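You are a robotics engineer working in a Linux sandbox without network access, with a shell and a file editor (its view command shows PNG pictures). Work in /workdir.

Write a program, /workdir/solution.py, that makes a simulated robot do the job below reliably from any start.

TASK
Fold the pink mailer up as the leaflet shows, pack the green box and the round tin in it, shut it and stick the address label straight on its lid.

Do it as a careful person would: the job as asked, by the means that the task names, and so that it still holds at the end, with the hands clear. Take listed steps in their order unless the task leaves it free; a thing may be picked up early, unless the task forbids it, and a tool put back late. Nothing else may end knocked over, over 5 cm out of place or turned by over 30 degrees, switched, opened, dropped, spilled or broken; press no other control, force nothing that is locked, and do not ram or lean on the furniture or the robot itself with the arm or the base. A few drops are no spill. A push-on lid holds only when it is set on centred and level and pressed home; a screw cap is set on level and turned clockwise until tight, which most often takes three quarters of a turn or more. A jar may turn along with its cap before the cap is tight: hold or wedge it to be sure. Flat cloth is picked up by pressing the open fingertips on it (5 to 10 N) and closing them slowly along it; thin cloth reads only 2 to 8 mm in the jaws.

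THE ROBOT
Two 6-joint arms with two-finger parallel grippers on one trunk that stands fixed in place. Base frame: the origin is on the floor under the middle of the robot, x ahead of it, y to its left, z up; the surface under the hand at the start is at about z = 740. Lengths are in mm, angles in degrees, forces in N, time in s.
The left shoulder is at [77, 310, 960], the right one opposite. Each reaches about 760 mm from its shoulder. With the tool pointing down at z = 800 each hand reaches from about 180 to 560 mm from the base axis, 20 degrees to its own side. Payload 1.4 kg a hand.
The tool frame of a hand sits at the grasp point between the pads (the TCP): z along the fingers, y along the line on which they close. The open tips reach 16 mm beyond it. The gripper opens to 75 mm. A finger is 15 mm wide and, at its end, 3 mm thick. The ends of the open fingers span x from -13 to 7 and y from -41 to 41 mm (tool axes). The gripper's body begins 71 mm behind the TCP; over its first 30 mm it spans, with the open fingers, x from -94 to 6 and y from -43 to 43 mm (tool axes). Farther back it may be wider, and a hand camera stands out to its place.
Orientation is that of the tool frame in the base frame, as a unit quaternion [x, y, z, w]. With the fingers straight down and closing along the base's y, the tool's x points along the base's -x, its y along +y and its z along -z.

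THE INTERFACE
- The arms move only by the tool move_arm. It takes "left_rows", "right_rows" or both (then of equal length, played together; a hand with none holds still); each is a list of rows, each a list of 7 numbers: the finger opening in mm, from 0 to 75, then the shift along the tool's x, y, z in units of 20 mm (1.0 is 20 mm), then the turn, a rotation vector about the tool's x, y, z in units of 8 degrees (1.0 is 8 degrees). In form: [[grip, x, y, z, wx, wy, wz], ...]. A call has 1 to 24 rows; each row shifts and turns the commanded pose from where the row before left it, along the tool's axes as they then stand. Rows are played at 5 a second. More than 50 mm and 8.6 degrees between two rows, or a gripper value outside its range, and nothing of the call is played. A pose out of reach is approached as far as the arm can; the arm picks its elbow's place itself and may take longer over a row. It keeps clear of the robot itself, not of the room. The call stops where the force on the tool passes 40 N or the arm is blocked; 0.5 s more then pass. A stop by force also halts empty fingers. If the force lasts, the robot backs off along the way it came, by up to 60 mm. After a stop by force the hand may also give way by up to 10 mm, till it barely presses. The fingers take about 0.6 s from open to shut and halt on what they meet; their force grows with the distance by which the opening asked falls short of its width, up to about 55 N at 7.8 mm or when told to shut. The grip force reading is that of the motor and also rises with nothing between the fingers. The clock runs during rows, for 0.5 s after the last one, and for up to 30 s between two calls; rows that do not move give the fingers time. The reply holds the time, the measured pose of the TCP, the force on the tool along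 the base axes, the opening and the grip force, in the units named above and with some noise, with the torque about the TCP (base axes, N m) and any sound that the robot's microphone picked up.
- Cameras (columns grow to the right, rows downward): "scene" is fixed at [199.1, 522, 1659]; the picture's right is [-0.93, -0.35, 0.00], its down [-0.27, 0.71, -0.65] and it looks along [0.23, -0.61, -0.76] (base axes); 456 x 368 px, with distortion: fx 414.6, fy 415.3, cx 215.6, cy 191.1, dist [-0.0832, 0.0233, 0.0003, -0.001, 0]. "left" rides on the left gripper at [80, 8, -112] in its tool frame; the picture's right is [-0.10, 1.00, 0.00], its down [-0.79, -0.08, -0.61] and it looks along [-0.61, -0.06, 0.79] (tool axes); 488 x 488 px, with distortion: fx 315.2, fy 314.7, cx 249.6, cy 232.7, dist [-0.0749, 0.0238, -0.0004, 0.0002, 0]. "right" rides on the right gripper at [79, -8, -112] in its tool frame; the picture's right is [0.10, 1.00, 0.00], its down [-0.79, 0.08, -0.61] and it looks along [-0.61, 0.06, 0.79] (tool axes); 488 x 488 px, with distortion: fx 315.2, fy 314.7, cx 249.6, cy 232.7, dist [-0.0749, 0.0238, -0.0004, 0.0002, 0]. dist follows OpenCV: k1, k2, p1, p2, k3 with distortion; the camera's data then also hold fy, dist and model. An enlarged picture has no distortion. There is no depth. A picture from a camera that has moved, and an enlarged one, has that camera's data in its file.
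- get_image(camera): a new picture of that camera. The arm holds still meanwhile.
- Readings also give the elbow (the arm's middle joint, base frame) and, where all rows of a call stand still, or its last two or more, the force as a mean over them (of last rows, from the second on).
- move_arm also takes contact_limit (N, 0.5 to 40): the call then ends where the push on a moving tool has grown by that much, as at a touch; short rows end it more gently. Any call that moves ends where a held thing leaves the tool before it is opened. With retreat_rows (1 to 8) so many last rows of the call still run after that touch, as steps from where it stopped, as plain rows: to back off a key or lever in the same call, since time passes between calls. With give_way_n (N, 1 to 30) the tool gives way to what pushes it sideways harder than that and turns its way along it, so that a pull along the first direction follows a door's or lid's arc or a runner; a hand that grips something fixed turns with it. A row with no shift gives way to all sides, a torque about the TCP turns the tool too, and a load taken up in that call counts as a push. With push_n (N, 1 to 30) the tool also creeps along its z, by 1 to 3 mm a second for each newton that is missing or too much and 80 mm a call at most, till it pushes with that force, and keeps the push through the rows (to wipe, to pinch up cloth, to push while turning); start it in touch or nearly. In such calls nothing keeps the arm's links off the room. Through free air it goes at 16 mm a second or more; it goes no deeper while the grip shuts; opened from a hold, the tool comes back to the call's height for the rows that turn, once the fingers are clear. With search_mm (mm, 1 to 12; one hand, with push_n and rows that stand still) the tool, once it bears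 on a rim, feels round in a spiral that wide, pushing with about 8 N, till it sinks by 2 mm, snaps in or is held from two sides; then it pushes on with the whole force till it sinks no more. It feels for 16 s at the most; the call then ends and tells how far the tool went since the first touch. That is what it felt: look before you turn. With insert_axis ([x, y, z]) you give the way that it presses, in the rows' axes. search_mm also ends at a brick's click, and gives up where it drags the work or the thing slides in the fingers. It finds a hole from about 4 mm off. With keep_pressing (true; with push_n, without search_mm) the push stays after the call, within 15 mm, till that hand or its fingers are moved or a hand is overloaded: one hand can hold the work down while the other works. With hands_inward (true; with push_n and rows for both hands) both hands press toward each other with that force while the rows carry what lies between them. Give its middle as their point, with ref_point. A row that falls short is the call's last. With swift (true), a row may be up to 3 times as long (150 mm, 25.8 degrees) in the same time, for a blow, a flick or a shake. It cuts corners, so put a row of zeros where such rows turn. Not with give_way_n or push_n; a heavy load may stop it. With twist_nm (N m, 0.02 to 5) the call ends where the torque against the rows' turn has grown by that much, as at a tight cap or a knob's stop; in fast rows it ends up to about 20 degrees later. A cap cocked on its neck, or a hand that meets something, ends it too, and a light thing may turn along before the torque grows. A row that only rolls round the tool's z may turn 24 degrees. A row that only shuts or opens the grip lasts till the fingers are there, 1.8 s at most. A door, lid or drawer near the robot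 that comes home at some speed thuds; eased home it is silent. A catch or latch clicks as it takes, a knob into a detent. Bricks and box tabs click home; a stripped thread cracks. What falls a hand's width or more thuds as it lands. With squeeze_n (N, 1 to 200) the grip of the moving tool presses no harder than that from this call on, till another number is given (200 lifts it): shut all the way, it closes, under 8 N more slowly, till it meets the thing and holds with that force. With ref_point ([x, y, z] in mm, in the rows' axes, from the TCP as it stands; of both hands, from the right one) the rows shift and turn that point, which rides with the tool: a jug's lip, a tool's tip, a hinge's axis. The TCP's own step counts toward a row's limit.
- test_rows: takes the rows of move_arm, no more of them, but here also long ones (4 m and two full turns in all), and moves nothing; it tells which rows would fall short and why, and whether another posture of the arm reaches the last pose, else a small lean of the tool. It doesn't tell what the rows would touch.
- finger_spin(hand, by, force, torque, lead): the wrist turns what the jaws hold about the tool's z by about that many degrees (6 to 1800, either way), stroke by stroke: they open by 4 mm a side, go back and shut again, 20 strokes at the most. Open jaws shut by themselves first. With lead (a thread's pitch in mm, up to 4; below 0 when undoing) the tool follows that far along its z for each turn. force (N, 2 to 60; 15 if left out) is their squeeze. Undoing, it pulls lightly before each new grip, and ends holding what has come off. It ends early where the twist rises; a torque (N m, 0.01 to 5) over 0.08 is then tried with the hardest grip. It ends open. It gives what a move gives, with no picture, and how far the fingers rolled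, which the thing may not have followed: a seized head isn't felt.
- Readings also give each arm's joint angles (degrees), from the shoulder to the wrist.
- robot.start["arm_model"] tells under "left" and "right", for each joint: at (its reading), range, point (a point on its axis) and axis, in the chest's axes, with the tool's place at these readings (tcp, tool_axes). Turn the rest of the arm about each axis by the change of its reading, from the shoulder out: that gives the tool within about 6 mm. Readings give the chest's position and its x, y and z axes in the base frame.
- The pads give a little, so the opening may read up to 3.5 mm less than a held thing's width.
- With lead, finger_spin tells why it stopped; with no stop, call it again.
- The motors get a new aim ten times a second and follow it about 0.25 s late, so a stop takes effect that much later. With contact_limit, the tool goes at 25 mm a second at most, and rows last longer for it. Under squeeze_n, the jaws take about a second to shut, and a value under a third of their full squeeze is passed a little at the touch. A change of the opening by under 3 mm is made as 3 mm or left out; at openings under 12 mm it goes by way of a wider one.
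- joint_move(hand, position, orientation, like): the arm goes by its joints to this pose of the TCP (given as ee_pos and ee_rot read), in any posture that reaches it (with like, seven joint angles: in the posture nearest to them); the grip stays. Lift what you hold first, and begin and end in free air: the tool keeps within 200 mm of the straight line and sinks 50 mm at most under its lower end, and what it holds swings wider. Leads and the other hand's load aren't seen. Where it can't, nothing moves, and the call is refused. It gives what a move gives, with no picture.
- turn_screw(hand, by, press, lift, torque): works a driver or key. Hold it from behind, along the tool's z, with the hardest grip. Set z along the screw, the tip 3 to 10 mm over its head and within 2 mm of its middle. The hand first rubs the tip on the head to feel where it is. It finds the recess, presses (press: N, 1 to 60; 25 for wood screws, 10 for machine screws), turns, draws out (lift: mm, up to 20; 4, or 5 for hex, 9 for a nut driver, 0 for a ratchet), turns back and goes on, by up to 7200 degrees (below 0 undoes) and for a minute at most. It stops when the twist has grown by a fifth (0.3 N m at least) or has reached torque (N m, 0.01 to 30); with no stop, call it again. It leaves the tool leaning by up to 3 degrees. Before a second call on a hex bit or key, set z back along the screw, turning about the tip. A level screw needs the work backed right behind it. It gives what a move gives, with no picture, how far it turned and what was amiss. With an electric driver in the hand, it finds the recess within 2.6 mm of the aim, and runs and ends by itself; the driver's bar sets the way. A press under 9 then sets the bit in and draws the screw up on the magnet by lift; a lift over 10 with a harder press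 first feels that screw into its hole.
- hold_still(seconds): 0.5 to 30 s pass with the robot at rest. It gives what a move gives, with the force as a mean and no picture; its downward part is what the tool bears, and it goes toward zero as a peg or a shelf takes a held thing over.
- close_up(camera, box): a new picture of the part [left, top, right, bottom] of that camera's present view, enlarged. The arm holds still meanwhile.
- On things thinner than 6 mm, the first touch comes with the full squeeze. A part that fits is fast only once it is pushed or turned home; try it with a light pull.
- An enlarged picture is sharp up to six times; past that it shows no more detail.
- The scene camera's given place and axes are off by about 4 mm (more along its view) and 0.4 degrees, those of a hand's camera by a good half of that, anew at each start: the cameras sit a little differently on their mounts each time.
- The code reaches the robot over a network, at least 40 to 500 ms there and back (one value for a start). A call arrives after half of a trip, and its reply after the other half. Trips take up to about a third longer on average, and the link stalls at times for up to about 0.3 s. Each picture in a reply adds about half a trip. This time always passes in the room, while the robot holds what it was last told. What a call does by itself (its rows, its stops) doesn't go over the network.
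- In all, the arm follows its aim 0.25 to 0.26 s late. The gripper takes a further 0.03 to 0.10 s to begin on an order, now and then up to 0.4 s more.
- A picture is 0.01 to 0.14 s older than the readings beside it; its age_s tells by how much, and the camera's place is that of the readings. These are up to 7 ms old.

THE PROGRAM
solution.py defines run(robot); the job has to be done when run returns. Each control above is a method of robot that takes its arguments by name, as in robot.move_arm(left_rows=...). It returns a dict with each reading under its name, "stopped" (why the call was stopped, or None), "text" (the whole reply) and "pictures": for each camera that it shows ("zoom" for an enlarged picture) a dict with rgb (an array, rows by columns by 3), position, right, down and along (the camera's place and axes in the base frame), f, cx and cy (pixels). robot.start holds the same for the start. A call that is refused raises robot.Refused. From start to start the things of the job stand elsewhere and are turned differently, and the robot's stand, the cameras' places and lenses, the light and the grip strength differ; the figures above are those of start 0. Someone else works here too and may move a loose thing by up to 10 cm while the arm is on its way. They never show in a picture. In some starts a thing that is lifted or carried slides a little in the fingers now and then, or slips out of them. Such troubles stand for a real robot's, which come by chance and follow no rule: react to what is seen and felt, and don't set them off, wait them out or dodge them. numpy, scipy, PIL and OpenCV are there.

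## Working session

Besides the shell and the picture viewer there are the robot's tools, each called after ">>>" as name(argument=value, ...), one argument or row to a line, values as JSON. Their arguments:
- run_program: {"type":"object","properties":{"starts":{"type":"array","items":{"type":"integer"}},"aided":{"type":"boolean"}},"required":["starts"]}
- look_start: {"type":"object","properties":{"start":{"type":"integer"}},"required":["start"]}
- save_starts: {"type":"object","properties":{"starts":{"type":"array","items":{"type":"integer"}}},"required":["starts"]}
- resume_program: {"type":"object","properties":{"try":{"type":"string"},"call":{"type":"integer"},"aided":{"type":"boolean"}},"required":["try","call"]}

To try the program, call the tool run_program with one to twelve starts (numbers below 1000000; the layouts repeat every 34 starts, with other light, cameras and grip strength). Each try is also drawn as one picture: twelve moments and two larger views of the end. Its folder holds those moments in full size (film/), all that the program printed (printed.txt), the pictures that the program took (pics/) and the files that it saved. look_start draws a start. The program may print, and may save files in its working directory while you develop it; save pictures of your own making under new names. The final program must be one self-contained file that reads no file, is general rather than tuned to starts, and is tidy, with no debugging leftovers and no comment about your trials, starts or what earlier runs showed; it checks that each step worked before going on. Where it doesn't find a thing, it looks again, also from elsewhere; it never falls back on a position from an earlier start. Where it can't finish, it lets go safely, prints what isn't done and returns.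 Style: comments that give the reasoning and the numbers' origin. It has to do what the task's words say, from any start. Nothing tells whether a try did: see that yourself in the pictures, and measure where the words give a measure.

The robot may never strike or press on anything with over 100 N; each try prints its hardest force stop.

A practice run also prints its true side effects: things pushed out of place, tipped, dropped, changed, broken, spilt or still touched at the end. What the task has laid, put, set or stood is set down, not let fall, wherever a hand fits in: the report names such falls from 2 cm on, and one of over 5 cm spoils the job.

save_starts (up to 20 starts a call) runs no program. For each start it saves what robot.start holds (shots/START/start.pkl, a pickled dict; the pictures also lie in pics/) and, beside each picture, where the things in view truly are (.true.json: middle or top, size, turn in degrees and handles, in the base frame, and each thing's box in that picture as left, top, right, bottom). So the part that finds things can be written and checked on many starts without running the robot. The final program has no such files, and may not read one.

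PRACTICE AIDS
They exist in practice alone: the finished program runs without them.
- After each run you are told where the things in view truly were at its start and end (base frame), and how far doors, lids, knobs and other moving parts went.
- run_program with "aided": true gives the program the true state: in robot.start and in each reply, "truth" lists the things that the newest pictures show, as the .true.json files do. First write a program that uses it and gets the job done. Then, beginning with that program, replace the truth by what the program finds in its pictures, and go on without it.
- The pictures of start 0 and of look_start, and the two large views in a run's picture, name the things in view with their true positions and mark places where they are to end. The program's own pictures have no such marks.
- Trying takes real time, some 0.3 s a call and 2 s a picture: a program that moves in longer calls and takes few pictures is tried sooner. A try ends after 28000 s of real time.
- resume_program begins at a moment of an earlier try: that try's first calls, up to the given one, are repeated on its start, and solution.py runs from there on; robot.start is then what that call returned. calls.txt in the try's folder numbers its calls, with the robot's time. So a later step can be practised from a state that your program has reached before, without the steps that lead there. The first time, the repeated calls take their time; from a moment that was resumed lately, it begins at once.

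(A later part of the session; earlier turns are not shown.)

```bash
cd /workdir; cat src/i_worker.py src/z_dev.py; cat tmp/e1.py; cat tmp/fake.py
```

```text
# ---------------------------------------------------------------------------- getting about

def mirrored(side, az, pitch=0.0, lean=0.0):
    """held() for the left hand, or its mirror image for the right."""
    return held(SIGN[side] * az, pitch, SIGN[side] * lean)


def shortfall(value, wanted):
    return np.maximum(wanted - value, 0)


class Worker:
    """The hands, with what is known of the mailer and the bench, and safe ways to move them."""

    def __init__(self, robot):
        self.hands, self.mailer = Hands(robot), None
        self.bench = Bench(np.full(len(Bench.CELLS), 90.0))
        self.load = {side: np.zeros((0, 4)) for side in SIDES}  # spheres of what a hand holds, in its axes

    def gaps(self, side, q, grip):
        """An arm's gaps to the table, the stand, the other arm, the bench's things and the mailer."""
        chain = self.hands.arm[side].real(q)
        load = self.load[side][:, :3] @ inverse(chain[1]) + chain[0][:, None]
        spheres = np.concatenate([hand_at(*chain[:2], grip), np.dstack([load, np.tile(self.load[side][:, 3], (len(q), 1))]),
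                                  links_at(*chain)], 1)
        return np.stack([(spheres[..., 2] - spheres[..., 3]).min(1) - TABLE,
                         body_gap(arm_at(self.hands.arm[side].chain(q), grip)),
                         sphere_gap(spheres, self.hands.spheres(OTHER[side])) - 10,
                         self.bench.gap(spheres),
                         self.mailer.gap(spheres) if self.mailer else np.full(len(q), 99)], 1)

    def play(self, tracks, **options):
        left, why = self.hands.play(tracks, **options)
        if why:
            raise Failed(why)

    def travel(self, side, goal):
        """Takes a hand through free air, by its joints: directly, or by a detour if that is clearer."""
        hands, arm, start = self.hands, self.hands.arm[side], self.hands.goal[side]
        best = None
        for x, y, z in ((0, 0, 0), (0, 0, 50), (0, 60, 40), (0, 0, 120), (0, 130, 70), (50, 60, 100), (-60, 60, 110),
                        (0, 70, 190), (0, 200, 140), (60, 0, 200)):
            detour = [start.off(x, SIGN[side] * y, z), goal.off(x, SIGN[side] * y, z)]
            for vias in ([detour[:1], detour[1:], detour] if z else [[]]):
                way = [start] + vias + [goal]
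                corners = arm.solve(stack(way, "tip"), stack(way, "R"))
                if vias and arm.margin(corners[1:-1]).min() < 2:
                    continue
                # A row takes at most 45 mm, or 11 degrees of a joint.
                steps = np.maximum(norm(np.diff(stack(way, "tip"), axis=0)) / 45, np.abs(np.diff(corners, axis=0)).max(1) / 11)
                marks = np.r_[0, np.cumsum(np.ceil(steps + 1e-3))]
                rows = np.arange(marks[-1] + 1)
                q = np.stack([np.interp(rows, marks, joint) for joint in corners.T], 1)
                grip = np.interp(rows, [0, marks[-1]], [start.grip, goal.grip])
                # 25 mm all round, but near its ends no more than they have.
                gaps = self.gaps(side, q, grip)
                wanted = np.minimum(np.minimum(gaps[0] + 5 * rows[:, None], gaps[-1] + 5 * rows[::-1, None]) - 3, 25)
                lack = shortfall(gaps, wanted).max()
                if best is None or len(rows) + 1.5 * lack < best[0]:
                    best = len(rows) + 1.5 * lack, lack, q[1:], grip[1:], shortfall(gaps, np.minimum(wanted, 0)).max()
            if best[1] < 4:
                break
        _, _, q, grip, clash = best
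        if clash > 5 or arm.margin(q[-1]) < 0:
            raise Failed(f"the {side} hand has no free way to {np.round(goal.tip)} DBG {np.round(self.gaps(side, q, grip).min(0))} {np.round(self.gaps(side, q, grip)[[0,-1]])} {np.round(q[-1])}")
        p, R = arm.real(q)[:2]
        self.play({side: Track(arm, [At(*pose) for pose in zip(p + TIP * R[..., 2], R, grip)][:-1] + [goal.off()], q)})

    def face(self, side, target, az, pitch, lean=0, distance=340):
        """Takes a hand to a free pose, as near to this one as may be, from which its camera sees the
        target. The gripper fills the picture's lower part, so the aim is 24 degrees off the tool's axis."""
        k = grid([0, -20, 20], [1, 0.6, 0.2], [1, 0.85, 1.2], [0, -60, 60], [0, 60, 120])
        R = mirrored(side, az + k[:, 0], pitch * k[:, 1], lean * k[:, 1])
        tips = target + np.c_[k[:, 3], SIGN[side] * k[:, 4], 0 * k[:, 4]]
        tips -= apply(R, vec(80, 0, -112 - TIP) + np.outer(distance * k[:, 2], [-0.41, 0, 0.91]))
        q = self.hands.arm[side].solve(tips, R)
        cost = np.abs(k - k[0]) @ [0.15, 10, 15, 0.06, 0.06] + 3 * shortfall(self.hands.arm[side].margin(q), 8)
        near = cost.argsort()[:60]
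        lack = shortfall(self.gaps(side, q[near], np.full(len(near), 75.0)), 25).sum(1)
        best = near[(cost[near] + 2 * lack).argmin()]
        with suppress(Failed):  # the view from where the hand gets to may still serve
            self.travel(side, At(tips[best], R[best], 75))

    def park(self, side):
        self.travel(side, At((270, 390 * SIGN[side], TABLE + 220), mirrored(side, 180, 8), 75))

    def find_blank(self):
        """Looks for the flat blank all over the bench with both hands' cameras, if need be from
        several places. Gives the sights that show it."""
        places = grid(np.arange(170, 500, 22), np.arange(-220, 240, 22), np.arange(-56, 57, 8))
        for x, y, az in ((300, 210, 105), (240, 230, 135), (370, 230, 95), (300, 330, 95)):
            for side in sorted(SIDES, key=lambda side: SIGN[side] * self.hands.goal[side].tip[1]):
                self.travel(side, At((x, SIGN[side] * y, TABLE + 230), mirrored(side, az, 10), 75))
            views = [self.hands.view(side) for side in SIDES]
            for view in views:
                self.mailer = search([view], Mailer((0, 0, TABLE), np.eye(3)), places)
                if self.sight(view)[1].support > 0.7:
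                    return [self.sight(view) for view in views]
        raise Failed("the flat mailer is nowhere to be seen")

    def sight(self, view):
        """A hand's view with the flat blank fitted to it, free in all six ways."""
        guess = search([view], self.mailer, around(self.mailer.place, 40, 8, 6, 3))
        return view, fit([view], guess, free=(25, 25, 25, 5, 5, 5), gates=(20, 16, 12, 9, 6, 4, 3, 2, 1.5))

    def settle(self, sights):
        """Calibrates the arms with these sights, and fits the blank to each of them anew."""
        place, misfits = calibrate(self.hands.arm, [s for s in sights if s[1].support > 0.6], self.mailer.place)
        self.mailer = self.mailer.placed(*place)
        for k, (view, _) in enumerate(sights):
            view.eye, view.R = self.hands.arm[view.side].camera(view.joints, view.mount)
            sights[k] = view, fit([view], self.mailer, free=(25, 25, 25, 5, 5, 5))
        for side in SIDES:
            self.hands.goal[side] = At(*self.hands.pose(side, self.hands.aim[side]), self.hands.goal[side].grip)
        return misfits

    def learn_arms(self):
        """The hands lie degrees off from where the motors read them. The flat blank is a pattern of known
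        size, so views of it from postures like those of the work tell the joints' errors."""
        hands, sights = self.hands, self.find_blank()
        self.settle(sights)
        self.bench = Bench(90 + 2 * ((Bench.CELLS - self.mailer.at(270, 0, 0)) @ self.mailer.R[:, 0]).clip(0))

        def watch(sides):
            for side in sides:
                self.face(side, self.mailer.at(30, 60 * SIGN[side], 0), 115, 18, distance=380)

        for side in SIDES:
            self.park(OTHER[side])
            for pose in ((90, 32, -28), (100, 3, -35), (60, 12, 5), (90, 32, 35), (100, 0, 45), (135, 10, 15),
                         (180, 8, 30), (185, 22, 0), (180, 12, -42)):
                self.face(side, self.mailer.at(45, 0, 0), *pose)
                sights.append(self.sight(hands.view(side)))
            self.settle(sights)
        self.park("right")
        watch(SIDES)
        sights += [self.sight(hands.view(side)) for side in SIDES]
        self.settle(sights)
        return sights, self.settle(sights)


# ---------------------------------------------------------------- development aids
import pickle, os, sys, time, glob, traceback, json
np.set_printoptions(precision=1, suppress=True, linewidth=220)
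_log = open('log.txt', 'w', buffering=1)
def log(*a): print(*a, file=_log)
NAMES = {'front':'front wall','back':'back wall','lid':'lid','tuck':'tuck flap'}
SHORT = {'front':'F','back':'B','lid':'lid','tuck':'tuck'}
for _s in SIDES:
    for _a,_b,_k in (('front ear','front ear','fe'),('back ear','back ear','be'),('outer','outer wall','o'),('top','wall top','t'),('inner','inner wall','i'),('wing','lid wing','w')):
        NAMES[f'{_s} {_a}'] = f'{_s} {_b}'; SHORT[f'{_s} {_a}'] = _s[0].upper()+_k
class Dev: job = None; truth = {}; n = 0; gauge = None; t = 0; shots = 0
def true_place():
    m = Dev.truth.get('pink mailer')
    return None if m is None else gauged(vec(*m['centre'][:2], m['yaw'] + 90))
def gauged(p):
    if Dev.gauge is None: return p
    a, b = Dev.gauge; d = rz(b[2] - a[2])[:2, :2] @ (p[:2] - a[:2]) + b[:2]
    return vec(*d, p[2] + b[2] - a[2])
def true_folds(): return {k: Dev.truth['pink mailer ' + n]['now'] for k, n in NAMES.items() if 'pink mailer ' + n in Dev.truth}
def fold_line(f): return ' '.join(f'{SHORT[k]}={v:.0f}' for k, v in f.items() if k in SHORT and abs(v) > 0.6)
def truth_line():
    m = Dev.truth.get('pink mailer')
    return (f"{true_place()} tilt {m['tilt']} " if m else '') + fold_line(true_folds())
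class Counting:
    def __init__(s, robot): s._r = robot; s.start = robot.start; s.Refused = robot.Refused
    def __getattr__(s, k):
        f = getattr(s._r, k)
        def g(**kw):
            try: r = f(**kw)
            except s.Refused as e: log('    ! refused', k, str(e)[:200]); raise
            Dev.n += 1; Dev.t = r.get('t', Dev.t)
            if r.get('truth') is not None and r.get('pictures'): Dev.truth = {t['name']: t for t in r['truth']}
            if k in ('move_arm', 'joint_move', 'hold_still'):
                for line in r['text'].split('\n'):
                    if not line.startswith(('t:', 'stops so far', 'left_', 'right_', 'left joints', 'right joints', 'chest')): log('    !', line[:230])
            return r
        return g
_play = Hands.play
def _logged_play(self, tracks, **options):
    out = _play(self, tracks, **options); m = Dev.job.mailer if Dev.job else None
    o, M = (m.origin, m.R) if m else (np.zeros(3), np.eye(3))
    where = [f.name for f in traceback.extract_stack()[:-1] if f.name not in ('play', 'move', '<module>', 'run', 'main', 'do', '<lambda>')][-2:]
    for s, tr in tracks.items():
        p, Rr = self.pose(s); a = tr.way[-1]
        log(f"#{Dev.n} {self.reply['t']} {'/'.join(where)} {s[0].upper()}{len(tr.way)} at {M.T@(p-o)} d {M.T@(p-a.tip)} r {M.T@turn_of(Rr@a.R.T)} F {M.T@self.reply[s+'_contact_force']}{' w %.1f' % self.width(s) if a.grip < 74 else ''}", out[1] or '')
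        LAGS.append((s, tr.aims[-1], self.joints(s), tr.aims[-1] - tr.aims[max(-2, -len(tr.aims))], norm(a.push)))
    return out
LAGS = []
Hands.play = _logged_play
def scene_shot(j, tag='', half=190, centre=None):
    sc = Dev.scene; d = np.array([sc['right'], sc['down'], sc['along']]) @ ((j.mailer.at(20, 0, 50) if centre is None else centre) - sc['position'])
    x, y, w = sc['cx'] + sc['f']*d[0]/d[2], sc['cy'] + sc['f']*d[1]/d[2], sc['f']*half/d[2]
    r = j.hands.robot.close_up(camera='scene', box=[max(0,x-w), max(0,y-w*.8), min(455,x+w), min(367,y+w*.8)])
    cv2.imwrite(f'v{Dev.n:03d}{tag}.jpg', r['pictures']['zoom']['rgb'][..., ::-1]); log(f'#{Dev.n}   >> {tag}', truth_line())
def slim(view):
    d = dict(vars(view))
    for k in ('tint', 'pink', 'dark', 'border'): d.pop(k, None)
    return d
def begin(robot, cls):
    Dev.scene = {k: v for k, v in robot.start['pictures']['scene'].items() if k != 'rgb'}
    Dev.truth = {t['name']: t for t in robot.start.get('truth') or []}
    Dev.job = cls(Counting(robot)); return Dev.job
def run(robot):
    j=begin(robot,Worker); h=j.hands; t0=time.process_time(); out={'start':robot.start}
    try:
        sights,mis=j.learn_arms(); log('cal',j.mailer.place,truth_line(),'\n',mis,'\n',np.array([100*s[1].support for s in sights]).round(),[int(s[1].found) for s in sights])
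        out.update(sights=[slim(s[0]) for s in sights],errors={s:h.arm[s].errors for s in SIDES},place=j.mailer.place)
        sv=[]
        for s in SIDES:
            for tgt,az,p in (((560,250),165,22),((430,330),180,5)):
                j.face(s,vec(tgt[0],SIGN[s]*tgt[1],740),az,p,distance=400); sv.append(slim(h.view(s)))
            j.park(s)
        sv.append(slim(h.view('scene'))); out['survey']=sv
        log('cpu',time.process_time()-t0)
    except Exception: log(traceback.format_exc())
    out['lags']=LAGS; pickle.dump(out,open('data.pkl','wb'))
"""kinematic stand-in for the robot, to catch slips before a real run"""
import pickle,sys,os,runpy,numpy as np
n=int(sys.argv[1]); os.makedirs(f'/workdir/tmp/dry/{n}',exist_ok=True); os.chdir(f'/workdir/tmp/dry/{n}')
G=runpy.run_path('/workdir/solution.py'); G=G['run'].__globals__; globals().update({k:v for k,v in G.items() if not k.startswith('__') and k!='n'})
st=pickle.load(open(f'/workdir/shots/{n}/start.pkl','rb'))
class R:
    start=st; Refused=RuntimeError
    def __init__(s):
        s.arm={k:Arm(st,k) for k in SIDES}; s.r=dict(st); s.r.update(stopped=None,text='t:'); s.r.pop('pictures')
        for a in s.arm.values(): a.errors=a.errors*0
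    def q(s,k): return np.array(s.r[k+'_joint angles'])[Arm.USED]
    def joint_move(s,**k): return dict(s.r)
    def hold_still(s,seconds): s.r['t']+=seconds; return dict(s.r)
    def move_arm(s,**kw):
        for k in SIDES:
            if k+'_rows' in kw:
                p,Q=s.arm[k].chain(s.q(k))[:2]; lim=3 if kw.get('swift') else 1
                for r in kw[k+'_rows']:
                    r=np.array(r); assert norm(r[1:4])<=2.5*lim and norm(r[4:])<=1.075*lim and 0<=r[0]<=75,r
                    p=p+Q@r[1:4]*20; Q=Q@turn(r[4:]*8)
                s.r[k+'_joint angles']=np.insert(s.arm[k].solve(p+16*Q[:,2],Q),2,0); s.r[k+'_width']=r[0]; nrow=len(kw[k+'_rows'])
        s.r['t']=round(s.r['t']+nrow*.2+.8,1); return dict(s.r)
    def get_image(s,camera):
        pic=dict(st['pictures'][camera]); s.r['t']=round(s.r['t']+.4,1)
        if camera!='scene':
            p0,R0=s.arm[camera].chain(np.array(st[camera+'_joint angles'])[Arm.USED])[:2]; p,Q=s.arm[camera].chain(s.q(camera))[:2]
            pic['position']=p+Q@R0.T@(pic['position']-p0)
            for k in('right','down','along'): pic[k]=Q@R0.T@pic[k]
        v=View(pic,np.zeros((1,4))); im=np.zeros((v.rgb.shape[0]*2,v.rgb.shape[1]*2,3),'u1')+np.uint8([155,168,184])
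        for name,(Q,t) in M.frames.items():
            c=PANELS[name].corners; c=np.vstack([np.linspace(a,b,6) for a,b in zip(c,np.roll(c,-1,0))])+[0,0,1.4]
            cv2.fillPoly(im,[np.round(v.project(c@Q.T+t)*2+.5).astype('i4')],(210,152,156))
        pic['rgb']=cv2.resize(im,None,fx=.5,fy=.5,interpolation=cv2.INTER_AREA)
        return dict(s.r,pictures={camera:pic})
    def close_up(s,camera,box): r=s.get_image(camera); r['pictures']={'zoom':r['pictures'][camera]}; return r
T={t['name']:t for c in('scene','left','right') for t in json.load(open(f'/workdir/shots/{n}/pics/000_{c}.true.json'))['things']}
M=Mailer((*T['pink mailer']['centre'][:2],740),rz(T['pink mailer']['yaw']+90))
G['run'](R()); print(open('log.txt').read())
```

```bash
cd /workdir; wc -c tmp/lib.py; cat tmp/lib.py | head -330
```

```text
14785 tmp/lib.py
def w_(a): return vec(cosd(a), 0, sind(a))
def lid(j,B,L,g,v=62,push=(0,0,0),off=0,plane=None,shift=(0,0,0),out=0,M=0):
    R=held(90,45,(L if plane is None else plane)-90); n=vec(sind(L),0,-cosd(L))
    c=vec(54,v,1.4)+58*w_(B); tip=c+62*w_(L)+n*off
    return j.at(tip+shift-out*R[:,2],R,g,push,cross(vec(54,20,0)-tip,push)+vec(0,-M,0))
def wait(h,t):
    if not DRY: h.reply=h.robot.hold_still(seconds=t)
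def fr(j,th,s,lean,g,N,v=-35,gap=0,p=35):
    R=held(-90,p,lean); up=vec(sind(lean),0,cosd(lean)); y=vec(cosd(lean),0,-sind(lean))
    H=vec(-54,v,1.4); w=vec(-cosd(th),0,sind(th)); n=vec(sind(th),0,cosd(th))
    tip=H+57.5*w-1.4*n-s*up if th<90+lean else H+(57.5-s)*w-1.4*n
    d=unit(y+np.clip((n@up)/(n@y),-.8,.8)*up); push=N*d/(d@n)
    return j.at(tip+y*(g/2-gap),R,g,push,cross(-y*g/2,push))
def ear(j,side,wall,e,F,gap=0,r=38,pitch=48,hz=10):
    s=1 if side=='left' else -1; k=1 if wall=='back' else -1; th=j.mailer.folds[wall]
    w=vec(k*cosd(th),0,sind(th)); n=vec(-k*sind(th),0,cosd(th)); v=vec(0,s,0)
    d=v*cosd(e)+n*sind(e); m=-v*sind(e)+n*cosd(e)
    c=vec(54*k,85*s,1.4)+hz*w+r*d
    lean=np.interp(e,[0,70],[5 if k<0 else -5,0])*k*-s
    off=1.4+gap+np.interp(e,[0,45,90],[2.5,5,5])
    return j.at(c-m*off,held(90*s,pitch,lean),0,F*m*[1,1,0])
def carry(j,to,yaw=0,side='right',v=-30):
    h=j.hands; R=held(-90 if side=='right' else 90,15)
    h.move(**{side:[j.at((-58,v,85),R,30),j.at((-57,v,22))]}); h.move(**{side:[j.at((-54,v,22),grip=20)]+[j.at((-54,v,22),grip=0)]*2})
    return lambda: (setattr(j,'mailer',Mailer(vec(*to,740),rz(yaw),j.mailer.folds)), h.move(**{side:[j.at((-54,v,23),R,0)]*3},speed=80), h.move(**{side:[j.at((-54,v,22),R,30),j.at((-57,v,85))]}))
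def unhold(j,side):
    h=j.hands; p,R=h.pose(side); h.move(**{side:[At(p+[0,0,3]),At(p-25*R[:,2]+[0,0,10]),At(p-110*R[:,2]+[0,0,20])]})
def hold(j,side,u=0,v=55,pitch=35,grip=60):
    h=j.hands; s=1 if side=='left' else -1; R=held(90*s,pitch); a,b=j.hold_base(side,u,v*s,pitch=pitch,grip=grip)
    h.move(**{side:[j.at(vec(u,v*s,20)-100*R[:,2],R,grip),j.at((u,v*s,14))]}); h.move(**{side:b},speed=40)
def earg(j,e,g,th=85,r=30,hz=22,F=0,out=0,side='right'):
    s=1 if side=='left' else -1
    Q=ry(th-90); d=vec(sind(e),s*cosd(e),0); m=vec(cosd(e),-s*sind(e),0)
    return j.at(vec(-54,85*s,1.4)+Q@(r*d+[0,0,hz+out]),Q@held(-s*(90+e),18),g,F*Q@m)
def jaw(j,side,v,z,lean,g,u=0,pitch=5,F=(0,0),az=180):
    """outer fingertip at (v,z); lean outward"""
    s=1 if side=='left' else -1; y=vec(0,-s*cosd(lean),sind(lean))
    return j.at(vec(u,s*v,z)+y*g/2,rx(-s*lean)@held(180+s*(180-az),pitch),g,(0,-s*F[0],F[1]))
def onwall(j,side,th=88,g=0,v=58,hz=20,pitch=38,press=0,out=0):
    s=1 if side=='left' else -1; R=ry(th-90)@held(90*s,pitch)
    return j.at(vec(-54,v*s,1.4)+ry(th-90)@[0,0,hz]-out*R[:,2],R,g,(0,0,-press))
def grab(j,side,th=88,**k):
    h=j.hands; h.move(**{side:[onwall(j,side,84,30,out=75,**k),onwall(j,side,84,30,**k)]})
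    h.move(**{side:[onwall(j,side,84,20,**k),onwall(j,side,84,0,**k),onwall(j,side,th,0,press=5,**k)]},options=dict(squeeze_n=200))
def oninner(j,side,o,ti,g,r=30,u=-15,pitch=4,F=(0,0),out=0,off=0,t=0):
    s=1 if side=='left' else -1; d=lambda a: vec(0,s*cosd(a),sind(a)); al=o+ti
    p=vec(u,s*88.3,1.4)+58*d(o)+6.8*d(o+t)+(r+out)*d(al)+off*d(al+90)
    return j.at(p,rx(-s*(90-al))@held(180,pitch),g,(0,-s*F[0],F[1]))
def one(j,side,wall,pitch,hz,top=140,hold=6):
    h=j.hands; s=1 if side=='left' else -1; n=f'{side} {wall} ear'; E=lambda e,F,gap=0: ear(j,side,wall,e,F,gap=gap,pitch=pitch,hz=hz)
    e0=j.mailer.folds[n]; w=E(e0,0,gap=11); out=j.mailer.R@vec(0,35*s,25)
    h.move(**{side:[At(w.tip+out+[0,0,50],w.R,0),At(w.tip+out),w]}); j.note()
    for es in ((e0+5,15,30,45),(60,75,90,105,120,top)):
        h.move(**{side:[E(e,np.interp(e,[0,40,135],[0.5,1.5,2])) for e in es]},speed=60); j.note(**{n:es[-1]})
    wait(h,hold)
    h.move(**{side:[E(e,0) for e in (120,100,80,65)]+[j.at((0,140*s,45)),j.at((-20,150*s,100))]},speed=80); expect(j,**{n:85}); j.look()
def shift(j,d):
    j.mailer=Mailer(j.mailer.origin+d,j.mailer.R,j.mailer.folds); FRAME[0]=j.mailer.origin
def Mh(j,z,g,f=0,u=20,p=36): return j.at((u,85,z),held(180,p),g,(0,0,-f))
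def place(j,side,xy,yaw,lift=2,**G):
    h=j.hands; m=j.mailer; j.mailer=Mailer(vec(*xy,740+lift),rz(yaw),m.folds)
    h.move(**{side:[onwall(j,side,88,0,**G)]*3},speed=80)
    j.mailer=Mailer(vec(*xy,740),rz(yaw),m.folds); FRAME[:]=j.mailer.origin,j.mailer.R
    h.move(**{side:[onwall(j,side,88,0,press=5,**G)]})
def under(j,side,o,s=24,lean=None,g=56,F=1.5,u=-22,pitch=None,az=180):
    pitch=np.interp(o,[20,70],[15,24]) if pitch is None else pitch
    lean=np.interp(o,[20,90],[48,30]) if lean is None else lean
    v,z=88.3+121*cosd(o)+1.4*sind(o),1.4+121*sind(o)-1.4*cosd(o); a=max(o,90-lean)
    return jaw(j,side,v-s*cosd(a),z-s*sind(a),lean,g,u=u,pitch=pitch,F=(F*sind(o),F*cosd(o)),az=az)
def tgrip(j,side,o,t,g,F=0,rho=2.5,out=0,u=-24,pitch=17):
    return oninner(j,side,o,t,g,r=rho-6.8,u=u,pitch=pitch,F=(-F*sind(o),-F*cosd(o)),out=out,t=t)
def upper(j,side,v,z,lean,g,F=(0,0),u=-16,pitch=21):
    return jaw(j,side,v+g*cosd(lean),z-g*sind(lean),lean,g,u=u,pitch=pitch,F=F)
def corner(j,side,o,s,lean,g,F=0,gap=0,u=-22,pitch=16):
    v,z=88.3+58*cosd(o)+(1.4+gap)*sind(o),1.4+58*sind(o)-(1.4+gap)*cosd(o); a=max(o,90-lean)
    return jaw(j,side,v-s*cosd(a),z-s*sind(a),lean,g,u=u,pitch=pitch,F=(F*sind(o),F*cosd(o)))
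def side_roll(j,s,holder):
    h=j.hands; k=1 if s=='left' else -1; mv=lambda way,**kw: h.move(**{s:way},**kw); n=lambda o,t=0,i=0: {s+'_outer':o,s+'_top':t,s+'_inner':i}
    G=lambda *a,**kw: tgrip(j,s,*a,**kw); C=lambda *a,**kw: corner(j,s,*a,**kw)
    S=lambda v,z,lean,g,F=(0,0),u=-16,pitch=21: jaw(j,s,v,z,lean,g,u=u,pitch=pitch,F=F)
    w=under(j,s,11,F=0); out=j.mailer.R@vec(0,38*k,4)
    h.move(**{s:[At(w.tip+out+[0,0,70],w.R,56),At(w.tip+out)],('right' if k>0 else 'left'):[holder(1)]}); mv([w],speed=60); j.note()
    h.move(**{('right' if k>0 else 'left'):[holder(0)]},speed=50); j.note(**n(11))
    mv([under(j,s,o,g=44,pitch=16,lean=46) for o in (20,32,44)]+[C(45,-2,45,40,1.5)],speed=80); j.note(**n(45))
    mv([G(45,0,0)]*4,options=dict(squeeze_n=30)); j.note()
    mv([G(38,30,0,3),G(28,70,0,4),G(50,40,0,-1),G(70,20,0,-2,pitch=19),G(90,0,0,-3,pitch=19)],speed=70); j.note(**n(90))
    mv([G(70,15,0),G(50,28,0),G(50,28,30),G(50,28,30,out=75)],options=dict(squeeze_n=200)); expect(j,**n(46,30)); j.look()
    P=dict(u=-22,pitch=16)
    mv([S(205,80,35,50,**P),S(195,34,45,50,**P),S(150,28,46,50,**P),C(44,15,46,50,1),C(60,12,46,50,2),C(75,11,44,50,2.5,pitch=19),C(90,10,38,48,3,u=-16,pitch=21)],speed=80); j.note(**n(90,60))
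    mv([S(90,45,20,44,(2,-2)),S(90,36,8,44,(1,-2)),S(90,26,0,37,(0,-1.5)),S(90,14,0,32)],speed=50); j.note(**n(90,90,60))
    R=held(180,20); A=lambda z,g,f=0: j.at((-14,85*k,z),R,g,(0,0,-f))
    mv([S(90,14,0,20),S(90,15,0,10),A(16,0),A(16,0)],options=dict(squeeze_n=50)); j.note(**n(90,70,110))
    mv([A(16,22),A(28,22)]); mv([A(28,0)]*5,options=dict(squeeze_n=6))
    mv([A(22,0,12)]*2,speed=30); j.note(**n(90,85,95))
    mv([A(22,26),j.at((-20,85*k,90))],options=dict(squeeze_n=200)); j.look()
W_=dict(v=45,pitch=42,hz=36)
def letgo(j,side,**k):
    s=1 if side=='left' else -1
    return [onwall(j,side,88,30,**k),onwall(j,side,88,30,out=80,**k),j.at((-30,190*s,150))]
def lifted(j,side,dz,**k):
    m=j.mailer; j.mailer=Mailer(m.origin+[0,0,dz],m.R,m.folds); up=onwall(j,side,88,0,**k); j.mailer=m; return up
def flap_up(j,s,o_):
    h=j.hands; k=1 if s=='left' else -1; mv=lambda way,**kw: h.move(**{s:way},**kw); n=lambda o,t=0,i=0: {s+'_outer':o,s+'_top':t,s+'_inner':i}
    G=lambda *a,**kw: tgrip(j,s,*a,**kw); C=lambda *a,**kw: corner(j,s,*a,**kw)
    w=under(j,s,11,F=0); out=j.mailer.R@vec(0,38*k,4)
    h.move(**{s:[At(w.tip+out+[0,0,70],w.R,56),At(w.tip+out)],o_:[lifted(j,o_,33,**W_)]}); mv([w],speed=60); j.note()
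    h.move(**{o_:[onwall(j,o_,88,0,**W_),onwall(j,o_,88,0,press=5,**W_)]},speed=50); j.note(**n(11))
    mv([under(j,s,o,g=44,pitch=16,lean=46) for o in (20,32,44)]+[C(45,-2,45,40,1.5)],speed=80); j.note(**n(45))
    mv([G(45,0,0)]*4,options=dict(squeeze_n=30)); j.note()
    mv([G(38,30,0,3),G(28,70,0,4),G(50,40,0,-1),G(70,20,0,-2,pitch=19),G(90,0,0,-3,pitch=19)],speed=70); j.note(**n(90))
    mv([G(70,15,0),G(50,28,0),G(50,28,30),G(50,28,30,out=75)],options=dict(squeeze_n=200)); expect(j,**n(46,30)); j.look()
def roll(j,s):
    h=j.hands; k=1 if s=='left' else -1; mv=lambda way,**kw: h.move(**{s:way},**kw); n=lambda o,t=0,i=0: {s+'_outer':o,s+'_top':t,s+'_inner':i}
    C=lambda *a,**kw: corner(j,s,*a,**kw)
    S=lambda v,z,lean,g,F=(0,0),u=-16,pitch=21: jaw(j,s,v,z,lean,g,u=u,pitch=pitch,F=F)
    P=dict(u=-22,pitch=16); U=lambda *a: upper(j,s,*a,**P)
    mv([U(178,120,35,10),U(180,92,42,20),U(160,66,46,40),S(153,28,46,50,**P),C(44,15,46,50,1),C(60,12,46,50,2),C(75,11,44,50,2.5,pitch=19),C(90,10,38,48,3,u=-16,pitch=21)],speed=80); j.note(**n(90,60))
    mv([S(90,45,20,44,(2,-2)),S(90,36,8,44,(1,-2)),S(90,26,0,37,(0,-1.5)),S(90,14,0,32)],speed=50); j.note(**n(90,90,60))
    R=held(180,20); A=lambda z,g,f=0: j.at((-14,85*k,z),R,g,(0,0,-f))
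    mv([S(90,14,0,20),S(90,15,0,10),A(16,0),A(16,0)],options=dict(squeeze_n=50)); j.note(**n(90,70,110))
    mv([A(16,22),A(26,22)]); mv([A(26,0)]*5,options=dict(squeeze_n=6))
    mv([A(21,0,12)]*2,speed=30); j.note(**n(90,85,95))
    mv([A(21,26),j.at((-20,85*k,90))],options=dict(squeeze_n=200)); j.look()
def take_lid(j):
    h=j.hands; B=j.mailer.folds['back']
    h.move(left=[lid(j,B,B,60,plane=88,shift=(8,0,0),out=80),lid(j,B,B,60,plane=88,shift=(8,0,0))])
    h.move(left=[lid(j,B+6,B+6,30,plane=84),lid(j,B+14,B+14,0),lid(j,B+14,B+14,0)],options=dict(squeeze_n=200)); j.note()
    h.move(left=[lid(j,92,92,0,push=(0,0,-7))],speed=50); expect(j,back=90); j.look()
def ontuck(j,side,tau,g,lam=0,v=40,b=14,pitch=35,push=0,fwd=0,out=0,M=0):
    s=1 if side=='left' else -1; d=lambda a: vec(-sind(a),0,cosd(a))
    ridge=vec(54,v*s,59.4)+104*d(lam); R=ry(-(lam+tau))@held(90*s,pitch); tip=ridge+b*d(lam+tau)
    F=-push*d(lam)+fwd*d(lam+90)
    return j.at(tip-out*R[:,2],R,g,F,cross(ridge-tip,F)+vec(0,-M,0))
def wing(j,side,e,F,gap=0,r=38,pitch=60,hz=55):
    s=1 if side=='left' else -1
    n=vec(-1,0,0); v=vec(0,s,0); d=v*cosd(e)+n*sind(e); m=-v*sind(e)+n*cosd(e)
    c=vec(54,77*s,59.4+hz)+r*d
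    off=1.4+gap+np.interp(e,[0,45,90],[2.5,5,5])
    return j.at(c-m*off,held(90*s,pitch,0),0,F*m)
def fold_wing(j,side,top,hold=3):
    h=j.hands; s=1 if side=='left' else -1; n=f'{side} wing'; E=lambda e,F,gap=0: wing(j,side,e,F,gap=gap)
    w=E(0,0,gap=12); out=j.mailer.R@vec(0,30*s,15)
    h.move(**{side:[At(w.tip+out+[0,0,30],w.R,0),At(w.tip+out),w]}); j.note()
    for es in ((5,15,30,45),(60,75,90,105,top)):
        h.move(**{side:[E(e,np.interp(e,[0,20,135],[0.5,2.5,3])) for e in es]},speed=60); j.note(**{n:es[-1]})
    wait(h,hold)
    h.move(**{side:[E(e,0) for e in (100,80,65)]+[j.at((0,150*s,120)),j.at((-20,190*s,150))]},speed=80); expect(j,**{n:70}); j.look()
def pack(j,box=(502,187,43),tin=(325,218)):
    h=j.hands; R=rz(box[2]-90)@held(90); p=vec(*box[:2],744)
    h.move(left=[At(p+[0,0,110],R,70),At(p+[0,0,30]),At(p)]); h.move(left=[At(p,R,0)]*5,options=dict(squeeze_n=15))
    h.move(left=[At(p+[0,0,100]),j.at((-10,60,110),held(90,0,6)),j.at((-6,0,100))]); h.move(left=[j.at((0,0,30)),j.at((2,0,8))],speed=80); j.note()
    h.move(left=[j.at((2,0,8),grip=52)]*3+[j.at((0,0,32)),j.at((-2,0,32),grip=0),j.at((-28,0,32),held(90)),j.at((-28,0,10))],options=dict(squeeze_n=200)); j.note()
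    h.move(left=[j.at((5,0,10),held(90,0,8),push=(2,0,0))],speed=60); j.note()
    R=held(180,20); p=vec(*tin,744)
    h.move(left=[j.at((-10,0,12)),j.at((-10,0,100)),At(p+[0,0,100],R,70),At(p+[0,0,30]),At(p)]); h.move(left=[At(p,R,0)]*5,options=dict(squeeze_n=15))
    h.move(left=[At(p+[0,0,100]),j.at((-18,0,100),R)]); h.move(left=[j.at((-18,0,30)),j.at((-18,0,6))],speed=80); j.note()
    h.move(left=[j.at((-18,0,6),grip=60)]*3+[j.at((-18,0,100)),j.at((-30,150,160))],options=dict(squeeze_n=200)); j.look()
def d_(a): return vec(-sind(a),0,cosd(a))
def presser(j,side,lam,tau,lean,g,N,Ml=0,b=37,v=20,pitch=15,gap=0):
    s=1 if side=='left' else -1; th=lam+tau; y=d_(90+lean)
    c=vec(54,v*s,59.4)+104*d_(lam)+b*d_(th)+(1.4+gap)*d_(th-90)
    T_=(Ml-N*(b+104*cosd(tau)))/(104*sind(tau)) if N else 0; F=N*d_(th+90)+T_*d_(th)
    return j.at(c+y*g/2,ry(-lean)@held(90*s,pitch),g,F,cross(-y*g/2,F))
def ridge(j,side,lam,tau,lean,V=0,b=38,v=20,pitch=10,dg=0,up=0):
    s=1 if side=='left' else -1; th=lam+tau; y=d_(90+lean); n=d_(lam-90)
    f=b*d_(th)+1.4*d_(th-90); g=(f@n-1.4)/(y@n)
    return j.at(vec(54,v*s,59.4+up)+104*d_(lam)+f-y*g/2,ry(-lean)@held(90*s,pitch),min(75,g+dg),(0,0,-V))
def sidegrip(j,side,tau,g,lam=0,v=46,b=26,push=0,fwd=0,out=0,M=0,pitch=90,yaw=0):
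    s=1 if side=='left' else -1
    ridge=vec(54,v*s,59.4)+104*d_(lam); R=rz(s*yaw)@ry(-(lam+tau))@held(90*s,pitch); tip=ridge+b*d_(lam+tau)
    F=-push*d_(lam)+fwd*d_(lam+90)
    return j.at(tip-out*R[:,2],R,g,F,cross(ridge-tip,F)+vec(0,-M,0))
def edgegrip(j,side,lam,th,lean,g=None,depth=6,v=26,pitch=35,push=0,fwd=0,M=0,out=0):
    s=1 if side=='left' else -1; y=d_(90+lean); w=52.5*cosd(th-90-lean)
    ridge=vec(54,v*s,59.4)+104*d_(lam); tip=ridge+y*w/2-d_(lean)*(depth-out)
    F=-push*d_(lam)+fwd*d_(lam+90)
    return j.at(tip,ry(-lean)@held(90*s,pitch),w+16 if g is None else g,F,cross(ridge-tip,F)+vec(0,-M,0))
def vee(j,side,lam,tau,lean,g,V=0,b=38,v=26,pitch=30,up=0):
    s=1 if side=='left' else -1; th=lam+tau; y=d_(90+lean)
    return j.at(vec(54,v*s,59.4+up)+104*d_(lam)+b*d_(th)+1.4*d_(th-90)-y*g/2,ry(-lean)@held(90*s,pitch),g,(0,0,-V))
def vee2(j,side,lam,tau,lean,g=None,Mt=0,Ml=0,share=0,b=36,v=26,pitch=15,up=0):
    """share: 0 = finger A alone carries the tuck's moment, 1 = the squeeze does"""
    s=1 if side=='left' else -1; th=lam+tau; y=d_(90+lean); n=d_(lam-90)
    f=b*d_(th)+1.4*d_(th-90)
    if g is None: g=(f@n-1.4)/(y@n)
    N=Mt/b; T_=(Ml-N*(b+104*cosd(tau)))/(104*sind(tau)); F=(N*d_(th+90)+T_*d_(th))*(1-share)
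    c=vec(54,v*s,59.4+up)+104*d_(lam)+f; mid=c-y*g/2
    V=vec(0,0,-Ml/max(54-mid[0],40))*share
    return j.at(mid,ry(-lean)@held(90*s,pitch),g,F+V,cross(y*g/2,F))
def onlid(j,side,lam,r,lean,g,N,v=26,pitch=15,gap=0):
    """rear finger presses the lid at r from its hinge"""
    s=1 if side=='left' else -1; y=d_(90+lean); F=N*d_(lam+90)
    c=vec(54,v*s,59.4)+r*d_(lam)+(1.4+gap)*d_(lam-90)
    return j.at(c+y*g/2,ry(-lean)@held(90*s,pitch),g,F,cross(-y*g/2,F))
def zoom(j,p,half,tag=''):
    if not DRY: shot(j.hands,vec(*p),half,tag=tag)
def LB(c,yaw,s,z,lean,g,F=(0,0,0),pitch=0):
    M=rz(yaw); return At(vec(*c)+M@vec(s-40,0,z),M@ry(-lean)@held(-90,pitch),g,M@vec(*F))
```

```bash
cd /workdir; ls runs | tr '\n' ' ' | cut -c1-2500; ls dev; awk '/def pinch/{f=1} f{print} /return/{if(f&&c++>3)exit}' dev/h_fold.py | head -70
```

```text
003_start10 004_start14 005_start14 005_start5 006_start5 007_start5 008_start5 009_start5 010_start5 011_start5 012_start5 013_start5 014_start5 015_start5 016_start5 017_start5 018_start5 019_start5 020_start5 021_start5 022_start5 023_start5 024_start5 025_start5 026_start5 027_start5 028_start5 029_start5 030_start5 031_start5 032_start5 033_start5 034_start5 035_start5 036_start5 037_start5 038_start5 039_start5 040_start5 041_start5 042_start5 043_start5 044_start5 045_start5 046_start5 047_start5 048_start5 049_start5 050_start5 051_start5 052_start5 053_start5 054_start5 055_start5 056_start5 057_start5 058_start5 059_start5 060_start5 061_start5 062_start5 063_start5 064_start5 065_start5 066_start5 067_start5 068_start5 069_start5 070_start5 071_start5 072_start5 073_start5 074_start5 075_start34 075_start35 075_start37 075_start41 075_start43 075_start47 075_start51 075_start53 075_start56 075_start60 075_start61 075_start65 076_start37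 076_start53 077_start37 077_start53 077_start65 078_start101 078_start75 078_start80 078_start81 078_start83 078_start85 078_start87 078_start94 078_start98 
a_core.py
b_move.py
base0.py
c_shape.py
cal14.pkl
cal5.pkl
d_model.py
exp.py
h_fold.py
kin0.py
vis0.py
z_dev.py
    def pinch(self, side, panel, edge, bearing, az, pitch, lean=48, press=16, squeeze=5, shove=3, dwell=0):
        """Starts a crease with one hand. One fingertip presses the board inside the crease, the other
        squeezes the panel's edge (at `edge`, from the bearing `bearing`), and the hand leans over the
        first fingertip, so that friction lifts the edge. Tells whether the edge stayed in the jaws."""
        hands = self.hands
        hinge, out = PANELS[panel][1:3]
        axis, across = cross(out, UP), vec(cosd(bearing), sind(bearing), 0)
        start = self.mailer.folds[panel]
        if "top" in panel:
            start += self.mailer.folds[panel.replace("top", "inner")]
            hinge = hinge + 3.4 * out

        def rim(angle):
            return hinge + turn(axis * angle) @ (vec(*edge, CARD / 2) - hinge)

        inner = vec(*rim(start)[:2], CARD) - 74.5 * across
        x = cross(UP, across)
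        x *= np.sign(x @ [cosd(az), sind(az), 0])
        level = held(np.degrees(np.arctan2(x[1], x[0])), pitch)
        upright = turn(axis * -2) @ level
        above = rim(start)[2] - 0.3  # how far up the outer finger the edge lies
        middle = inner + 37.5 * across - [0, 0, 4]
        land = middle + 5 * across
        hands.move(**{side: [self.at(land + [0, 0, above + 30], turn(axis * -3) @ level, 75), self.at(land + [0, 0, 12])]},
                   options=dict(squeeze_n=200))
        slide = self.at(middle, push=-7 * across - 5 * UP)
        hold = -press * UP - shove * across
        down = self.at(middle, upright, 75, hold, cross(-25 * across, -press * UP))
        hands.move(**{side: [self.at(land - [0, 0, 2]), self.at(land, push=-5 * UP), slide, slide]}, speed=40)
        hands.move(**{side: [down]})
        hands.move(**{side: [At(down.tip, down.R, 45, down.push, down.twist)] * 2}, options=dict(squeeze_n=squeeze))
        way = []
        for angle in np.arange(start + 2, 135, 4.0):
            span = rim(angle) - inner
            flat = np.hypot(span @ out, span[2])
            tilt = np.degrees(np.arctan2(span[2], span @ out) - np.arcsin((above - 1.2) / flat))
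            if tilt > lean:
                break
            Q = turn(axis * tilt)
            width = span @ (Q @ across)
            middle = inner + Q @ across * width / 2
            lift = 2 * turn(axis * angle) @ UP
            way.append(self.at(middle - [0, 0, 2], Q @ upright, 30, hold, cross(inner - middle, hold) + cross(span, lift)))
        hands.move(**{side: way + [way[-1]] * int(5 * dwell)}, speed=40)
        self.note()
        caught = hands.width(side) > width - 14
        # Lean back the same way and let the card spring back between the fingers.
        width = hands.goal[side].grip = hands.width(side)
        back = [At(w.tip, w.R, width + (75 - width) * f, w.push, w.twist) for w, f in zip(way[::-2], np.linspace(0, 1, len(way[::-2])))]
        hands.move(**{side: back + [down, self.at(land + [0, 0, 6]), self.at((*land[:2], 60))]}, options=dict(squeeze_n=200))
        return caught

    def on_lid(self, back, lid, grip, out=0.0, push=(0, 0, 0)):
        """The left hand astride the lid, 72 mm above its crease, when the back wall and the lid
        stand at these angles to the table; drawn back along its fingers by `out`."""
        R = held(90, 45, lid - 90)
        point = vec(54 + 58 * cosd(back) + 72 * cosd(lid), 45, 1.4 + 58 * sind(back) + 72 * sind(lid))
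        return self.at(point - out * R[:, 2], R, grip, push)

    def on_front(self, angle, grip, press=0.0, v=-40, pitch=25):
        """The right hand's fingertips 14 mm above the front crease, the wall at this angle."""
        return self.at((-54 - 14 * cosd(angle), v, 1.4 + 14 * sind(angle)), held(-90, pitch, angle - 90), grip, (0, 0, -press))

    def note(self):
        pass

    def hold_base(self, side, u, v, pitch=15, press=22, grip=75):
        R = held(90 if side == "left" else -90, pitch)
        return [self.at((u, v, 60), R, grip), self.at((u, v, 12))], [self.at((u, v, -3)), self.at((u, v, -2), push=(0, 0, -press))]
```

```bash
cd /workdir; for n in 033 034 039 041 051; do echo "=== $n"; awk '/^def run\(robot\)/{f=1} f' runs/${n}_start5/solution.py; done
```

```text
=== 033
def run(robot):
    j=job(robot); h=j.hands
    a,b=j.hold_base('right',-20,-65,pitch=30)
    h.move(right=a[:1],left=[j.at((70,140,120),held(90,5),75)])
    h.move(right=a[1:]); h.move(right=b,speed=40)
    j.pinch('left','back',(41,79),(109.7,97),90,3,lean=44); expect(j,back=10); j.look(); keep(j,'s0')
    B0=j.mailer.folds['back']; s0=144*sind(B0)
    w=rear(j,B0,B0,s0,88,75,121,32,gap=7)
    h.move(left=[At(w.tip+[0,0,60],w.R,75),At(w.tip+[0,0,12])]); h.move(left=[At(w.tip-[0,0,3]),At(w.tip-[0,0,1])],speed=40); j.note()
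    h.move(left=[rear(j,B0,B0,s0-2,88,75,121,32,f=1.5)],speed=40); j.note(); keep(j,'s1')
    def P_(B):
        fl=22*min(B-B0,33)/33+0.16*max(B-B0-33,0)
        return rear(j,B,B+fl,np.interp(B,[B0,B0+5,30,55],[s0-2,s0+3,s0+5,32]),88,np.interp(B,[35,65],[75,45]),np.interp(B,[20,50],[121,100]),np.interp(B,[20,50],[32,45]),f=1.5)
    for lo,hi in ((B0+2,26),(28,47),(50,71)):
        h.move(left=[P_(B) for B in np.arange(lo,hi,4.)],speed=60); j.note()
    keep(j,'s2')
=== 034
def run(robot):
    j=back(robot,'033_start5/s2'); h=j.hands
    h.move(left=[lid(j,88,97,45,100,(-1,0,0),-21,90),lid(j,88,97,45,62,(-1,0,0),-21,90)],speed=60); j.note()
    h.move(left=[lid(j,90,93,20,62,off=-8)]+[lid(j,90,92,0)]*4,speed=60); j.note()
    h.move(left=[lid(j,90,90,0,push=(-1,0,-9),M=130)],speed=60); j.note()
    h.move(right=[At(h.pose('right')[0]+[0,0,3]),j.at((-20,-70,50)),j.at((-20,-230,140))]); j.note(); keep(j,'s0')
    h.move(left=[lid(j,B,B,0,push=(0,0,-9),M=130+(B-90)*2) for B in (100,110,120)],speed=60); j.note()
    h.move(left=[lid(j,B,B,0,push=(0,0,-10),M=130+(B-90)*3) for B in (130,138)],speed=60); j.note()
    h.move(left=[lid(j,B,B,0,push=(0,0,-(B-70)/7),M=(B-80)*3) for B in (125,110,95)],speed=60); j.note()
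    h.move(left=[lid(j,88,88,0,shift=(25,0,0))],speed=60); j.note(); keep(j,'s1')
    h.move(left=[lid(j,88,88,50,shift=(25,0,0))]*3+[lid(j,88,88,50,shift=(25,0,0),out=100)]); j.look(); keep(j,'s2')
=== 039
def run(robot):
    j=back(robot,'034_start5/s0'); h=j.hands
    sh=(35,20,0)
    h.move(left=[lid(j,90,90,0,shift=(0,0,2)),lid(j,90,90,0,shift=(35,20,2)),lid(j,90,90,0,push=(0,0,-9),M=130,shift=sh)],speed=80); j.note()
    h.move(left=[lid(j,B,B,0,push=(0,0,-9),M=130+(B-90)*4,shift=sh) for B in (100,110,120,130,140)],speed=80); j.note()
    wait(h,14); j.note()
    h.move(left=[lid(j,B,B,0,push=(0,0,-(B-70)/7),M=(B-80)*3,shift=sh) for B in (125,110,95)]+[lid(j,85,85,0,shift=(25,20,0))],speed=80)
    h.move(left=[lid(j,85,85,50,shift=(25,20,0))]*3+[lid(j,85,85,50,shift=(25,20,0),out=100)]); expect(j,back=79); 
    if DRY: j.mailer.origin+=[20,20,0]
    j.look(); keep(j,'s0')
    a,b=j.hold_base('left',22,58,pitch=42,grip=38)
    h.move(left=[j.at((22,200,170),held(90,42),38),j.at((22,110,110))]+a,right=[j.at((-79,-65,90),held(-90,10),75)]); h.move(left=b,speed=40); j.note()
    j.pinch('right','front',(-41.5,-60),(-111.5,-60),-90,12,lean=34); expect(j,front=13); j.look(); keep(j,'s1')
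    F0=j.mailer.folds['front']; s0=57.5*sind(F0)
    w=fr(j,F0,s0,-12,50,0,gap=7)
    h.move(right=[At(w.tip+[0,0,45],w.R,50),At(w.tip+[0,0,10])]); h.move(right=[At(w.tip-[0,0,1]),At(w.tip+[0,0,1])],speed=40)
    def P_(t): return fr(j,t,np.interp(t,[F0,40,90],[s0+1,16,15]),np.interp(t,[30,80,135],[-12,0,10]),np.interp(t,[40,90],[50,30]),np.interp(t,[F0,50,90,135],[1.5,4.5,5.5,7]))
    for lo,hi in ((F0,36),(40,56),(60,76),(80,101),(105,141)):
        ts=np.arange(lo,hi,5.); h.move(right=[P_(t) for t in ts],speed=60); log('cmd',ts[-1]); j.note(front=ts[-1])
    wait(h,14); j.note()
    h.move(right=[P_(t) for t in (125,110)]+[fr(j,t,15,0,30,0) for t in (95,80,70)],speed=60)
    h.move(right=[At(h.goal['right'].tip+[0,0,50])]); expect(j,front=79); j.look(); keep(j,'s2')
=== 041
def run(robot):
    j=back(robot,'039_start5/s1'); h=j.hands
    for k in range(2):
        ok=j.pinch('right','front',(-111.5,-68),180,-90,14,lean=32,dwell=2); expect(j,front=13); j.look(); log('caught',ok)
        if ok: break
    keep(j,'s0')
    if not ok: return
    F0=j.mailer.folds['front']; s0=57.5*sind(F0)
    w=fr(j,F0,s0,-12,50,0,gap=7)
    h.move(right=[At(w.tip+[0,0,45],w.R,50),At(w.tip+[0,0,10])]); h.move(right=[At(w.tip-[0,0,1]),At(w.tip+[0,0,1])],speed=40)
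    def P_(t): return fr(j,t,np.interp(t,[F0,40,90],[s0+1,16,15]),np.interp(t,[30,80,135],[-12,0,10]),np.interp(t,[40,90],[50,30]),np.interp(t,[F0,50,90,135],[1.5,4,5,6]))
    for lo,hi in ((F0,36),(40,56),(60,76),(80,101),(105,141)):
        ts=np.arange(lo,hi,5.); h.move(right=[P_(t) for t in ts],speed=60); log('cmd',ts[-1]); j.note(front=ts[-1])
    wait(h,12); j.note()
    h.move(right=[P_(t) for t in (125,110)]+[fr(j,t,15,0,30,0) for t in (95,80,70)],speed=60)
    h.move(right=[At(h.goal['right'].tip+[0,0,50])]); expect(j,front=79); j.look(); keep(j,'s1')
=== 051
def run(robot):
    j=back(robot,'041_start5/s1'); h=j.hands
    def P_(t): return fr(j,t,15,np.interp(t,[30,80,135],[-12,0,10]),40,np.interp(t,[70,90,135],[0,4,6]))
    w=P_(70); h.move(right=[At(w.tip+[0,0,40],w.R,40),w])
    h.move(right=[P_(t) for t in (80,95,110,125,136)],speed=70); j.note(front=136)
    w=P_(136); M=j.mailer.R
    def push(f):
        p=M@vec(.42,0,-.9)*f; return At(w.tip,w.R,40,p,cross(-20*M[:,0],p))
    for f in (12,20,28):
        h.move(right=[push(f)]*2); j.note()
    wait(h,10); j.note()
    h.move(right=[P_(t) for t in (136,125,110)]+[fr(j,t,15,0,30,0) for t in (95,80,70)],speed=60)
    h.move(right=[At(h.goal['right'].tip+[0,0,50])]); expect(j,front=79); j.look(); keep(j,'s1')
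```

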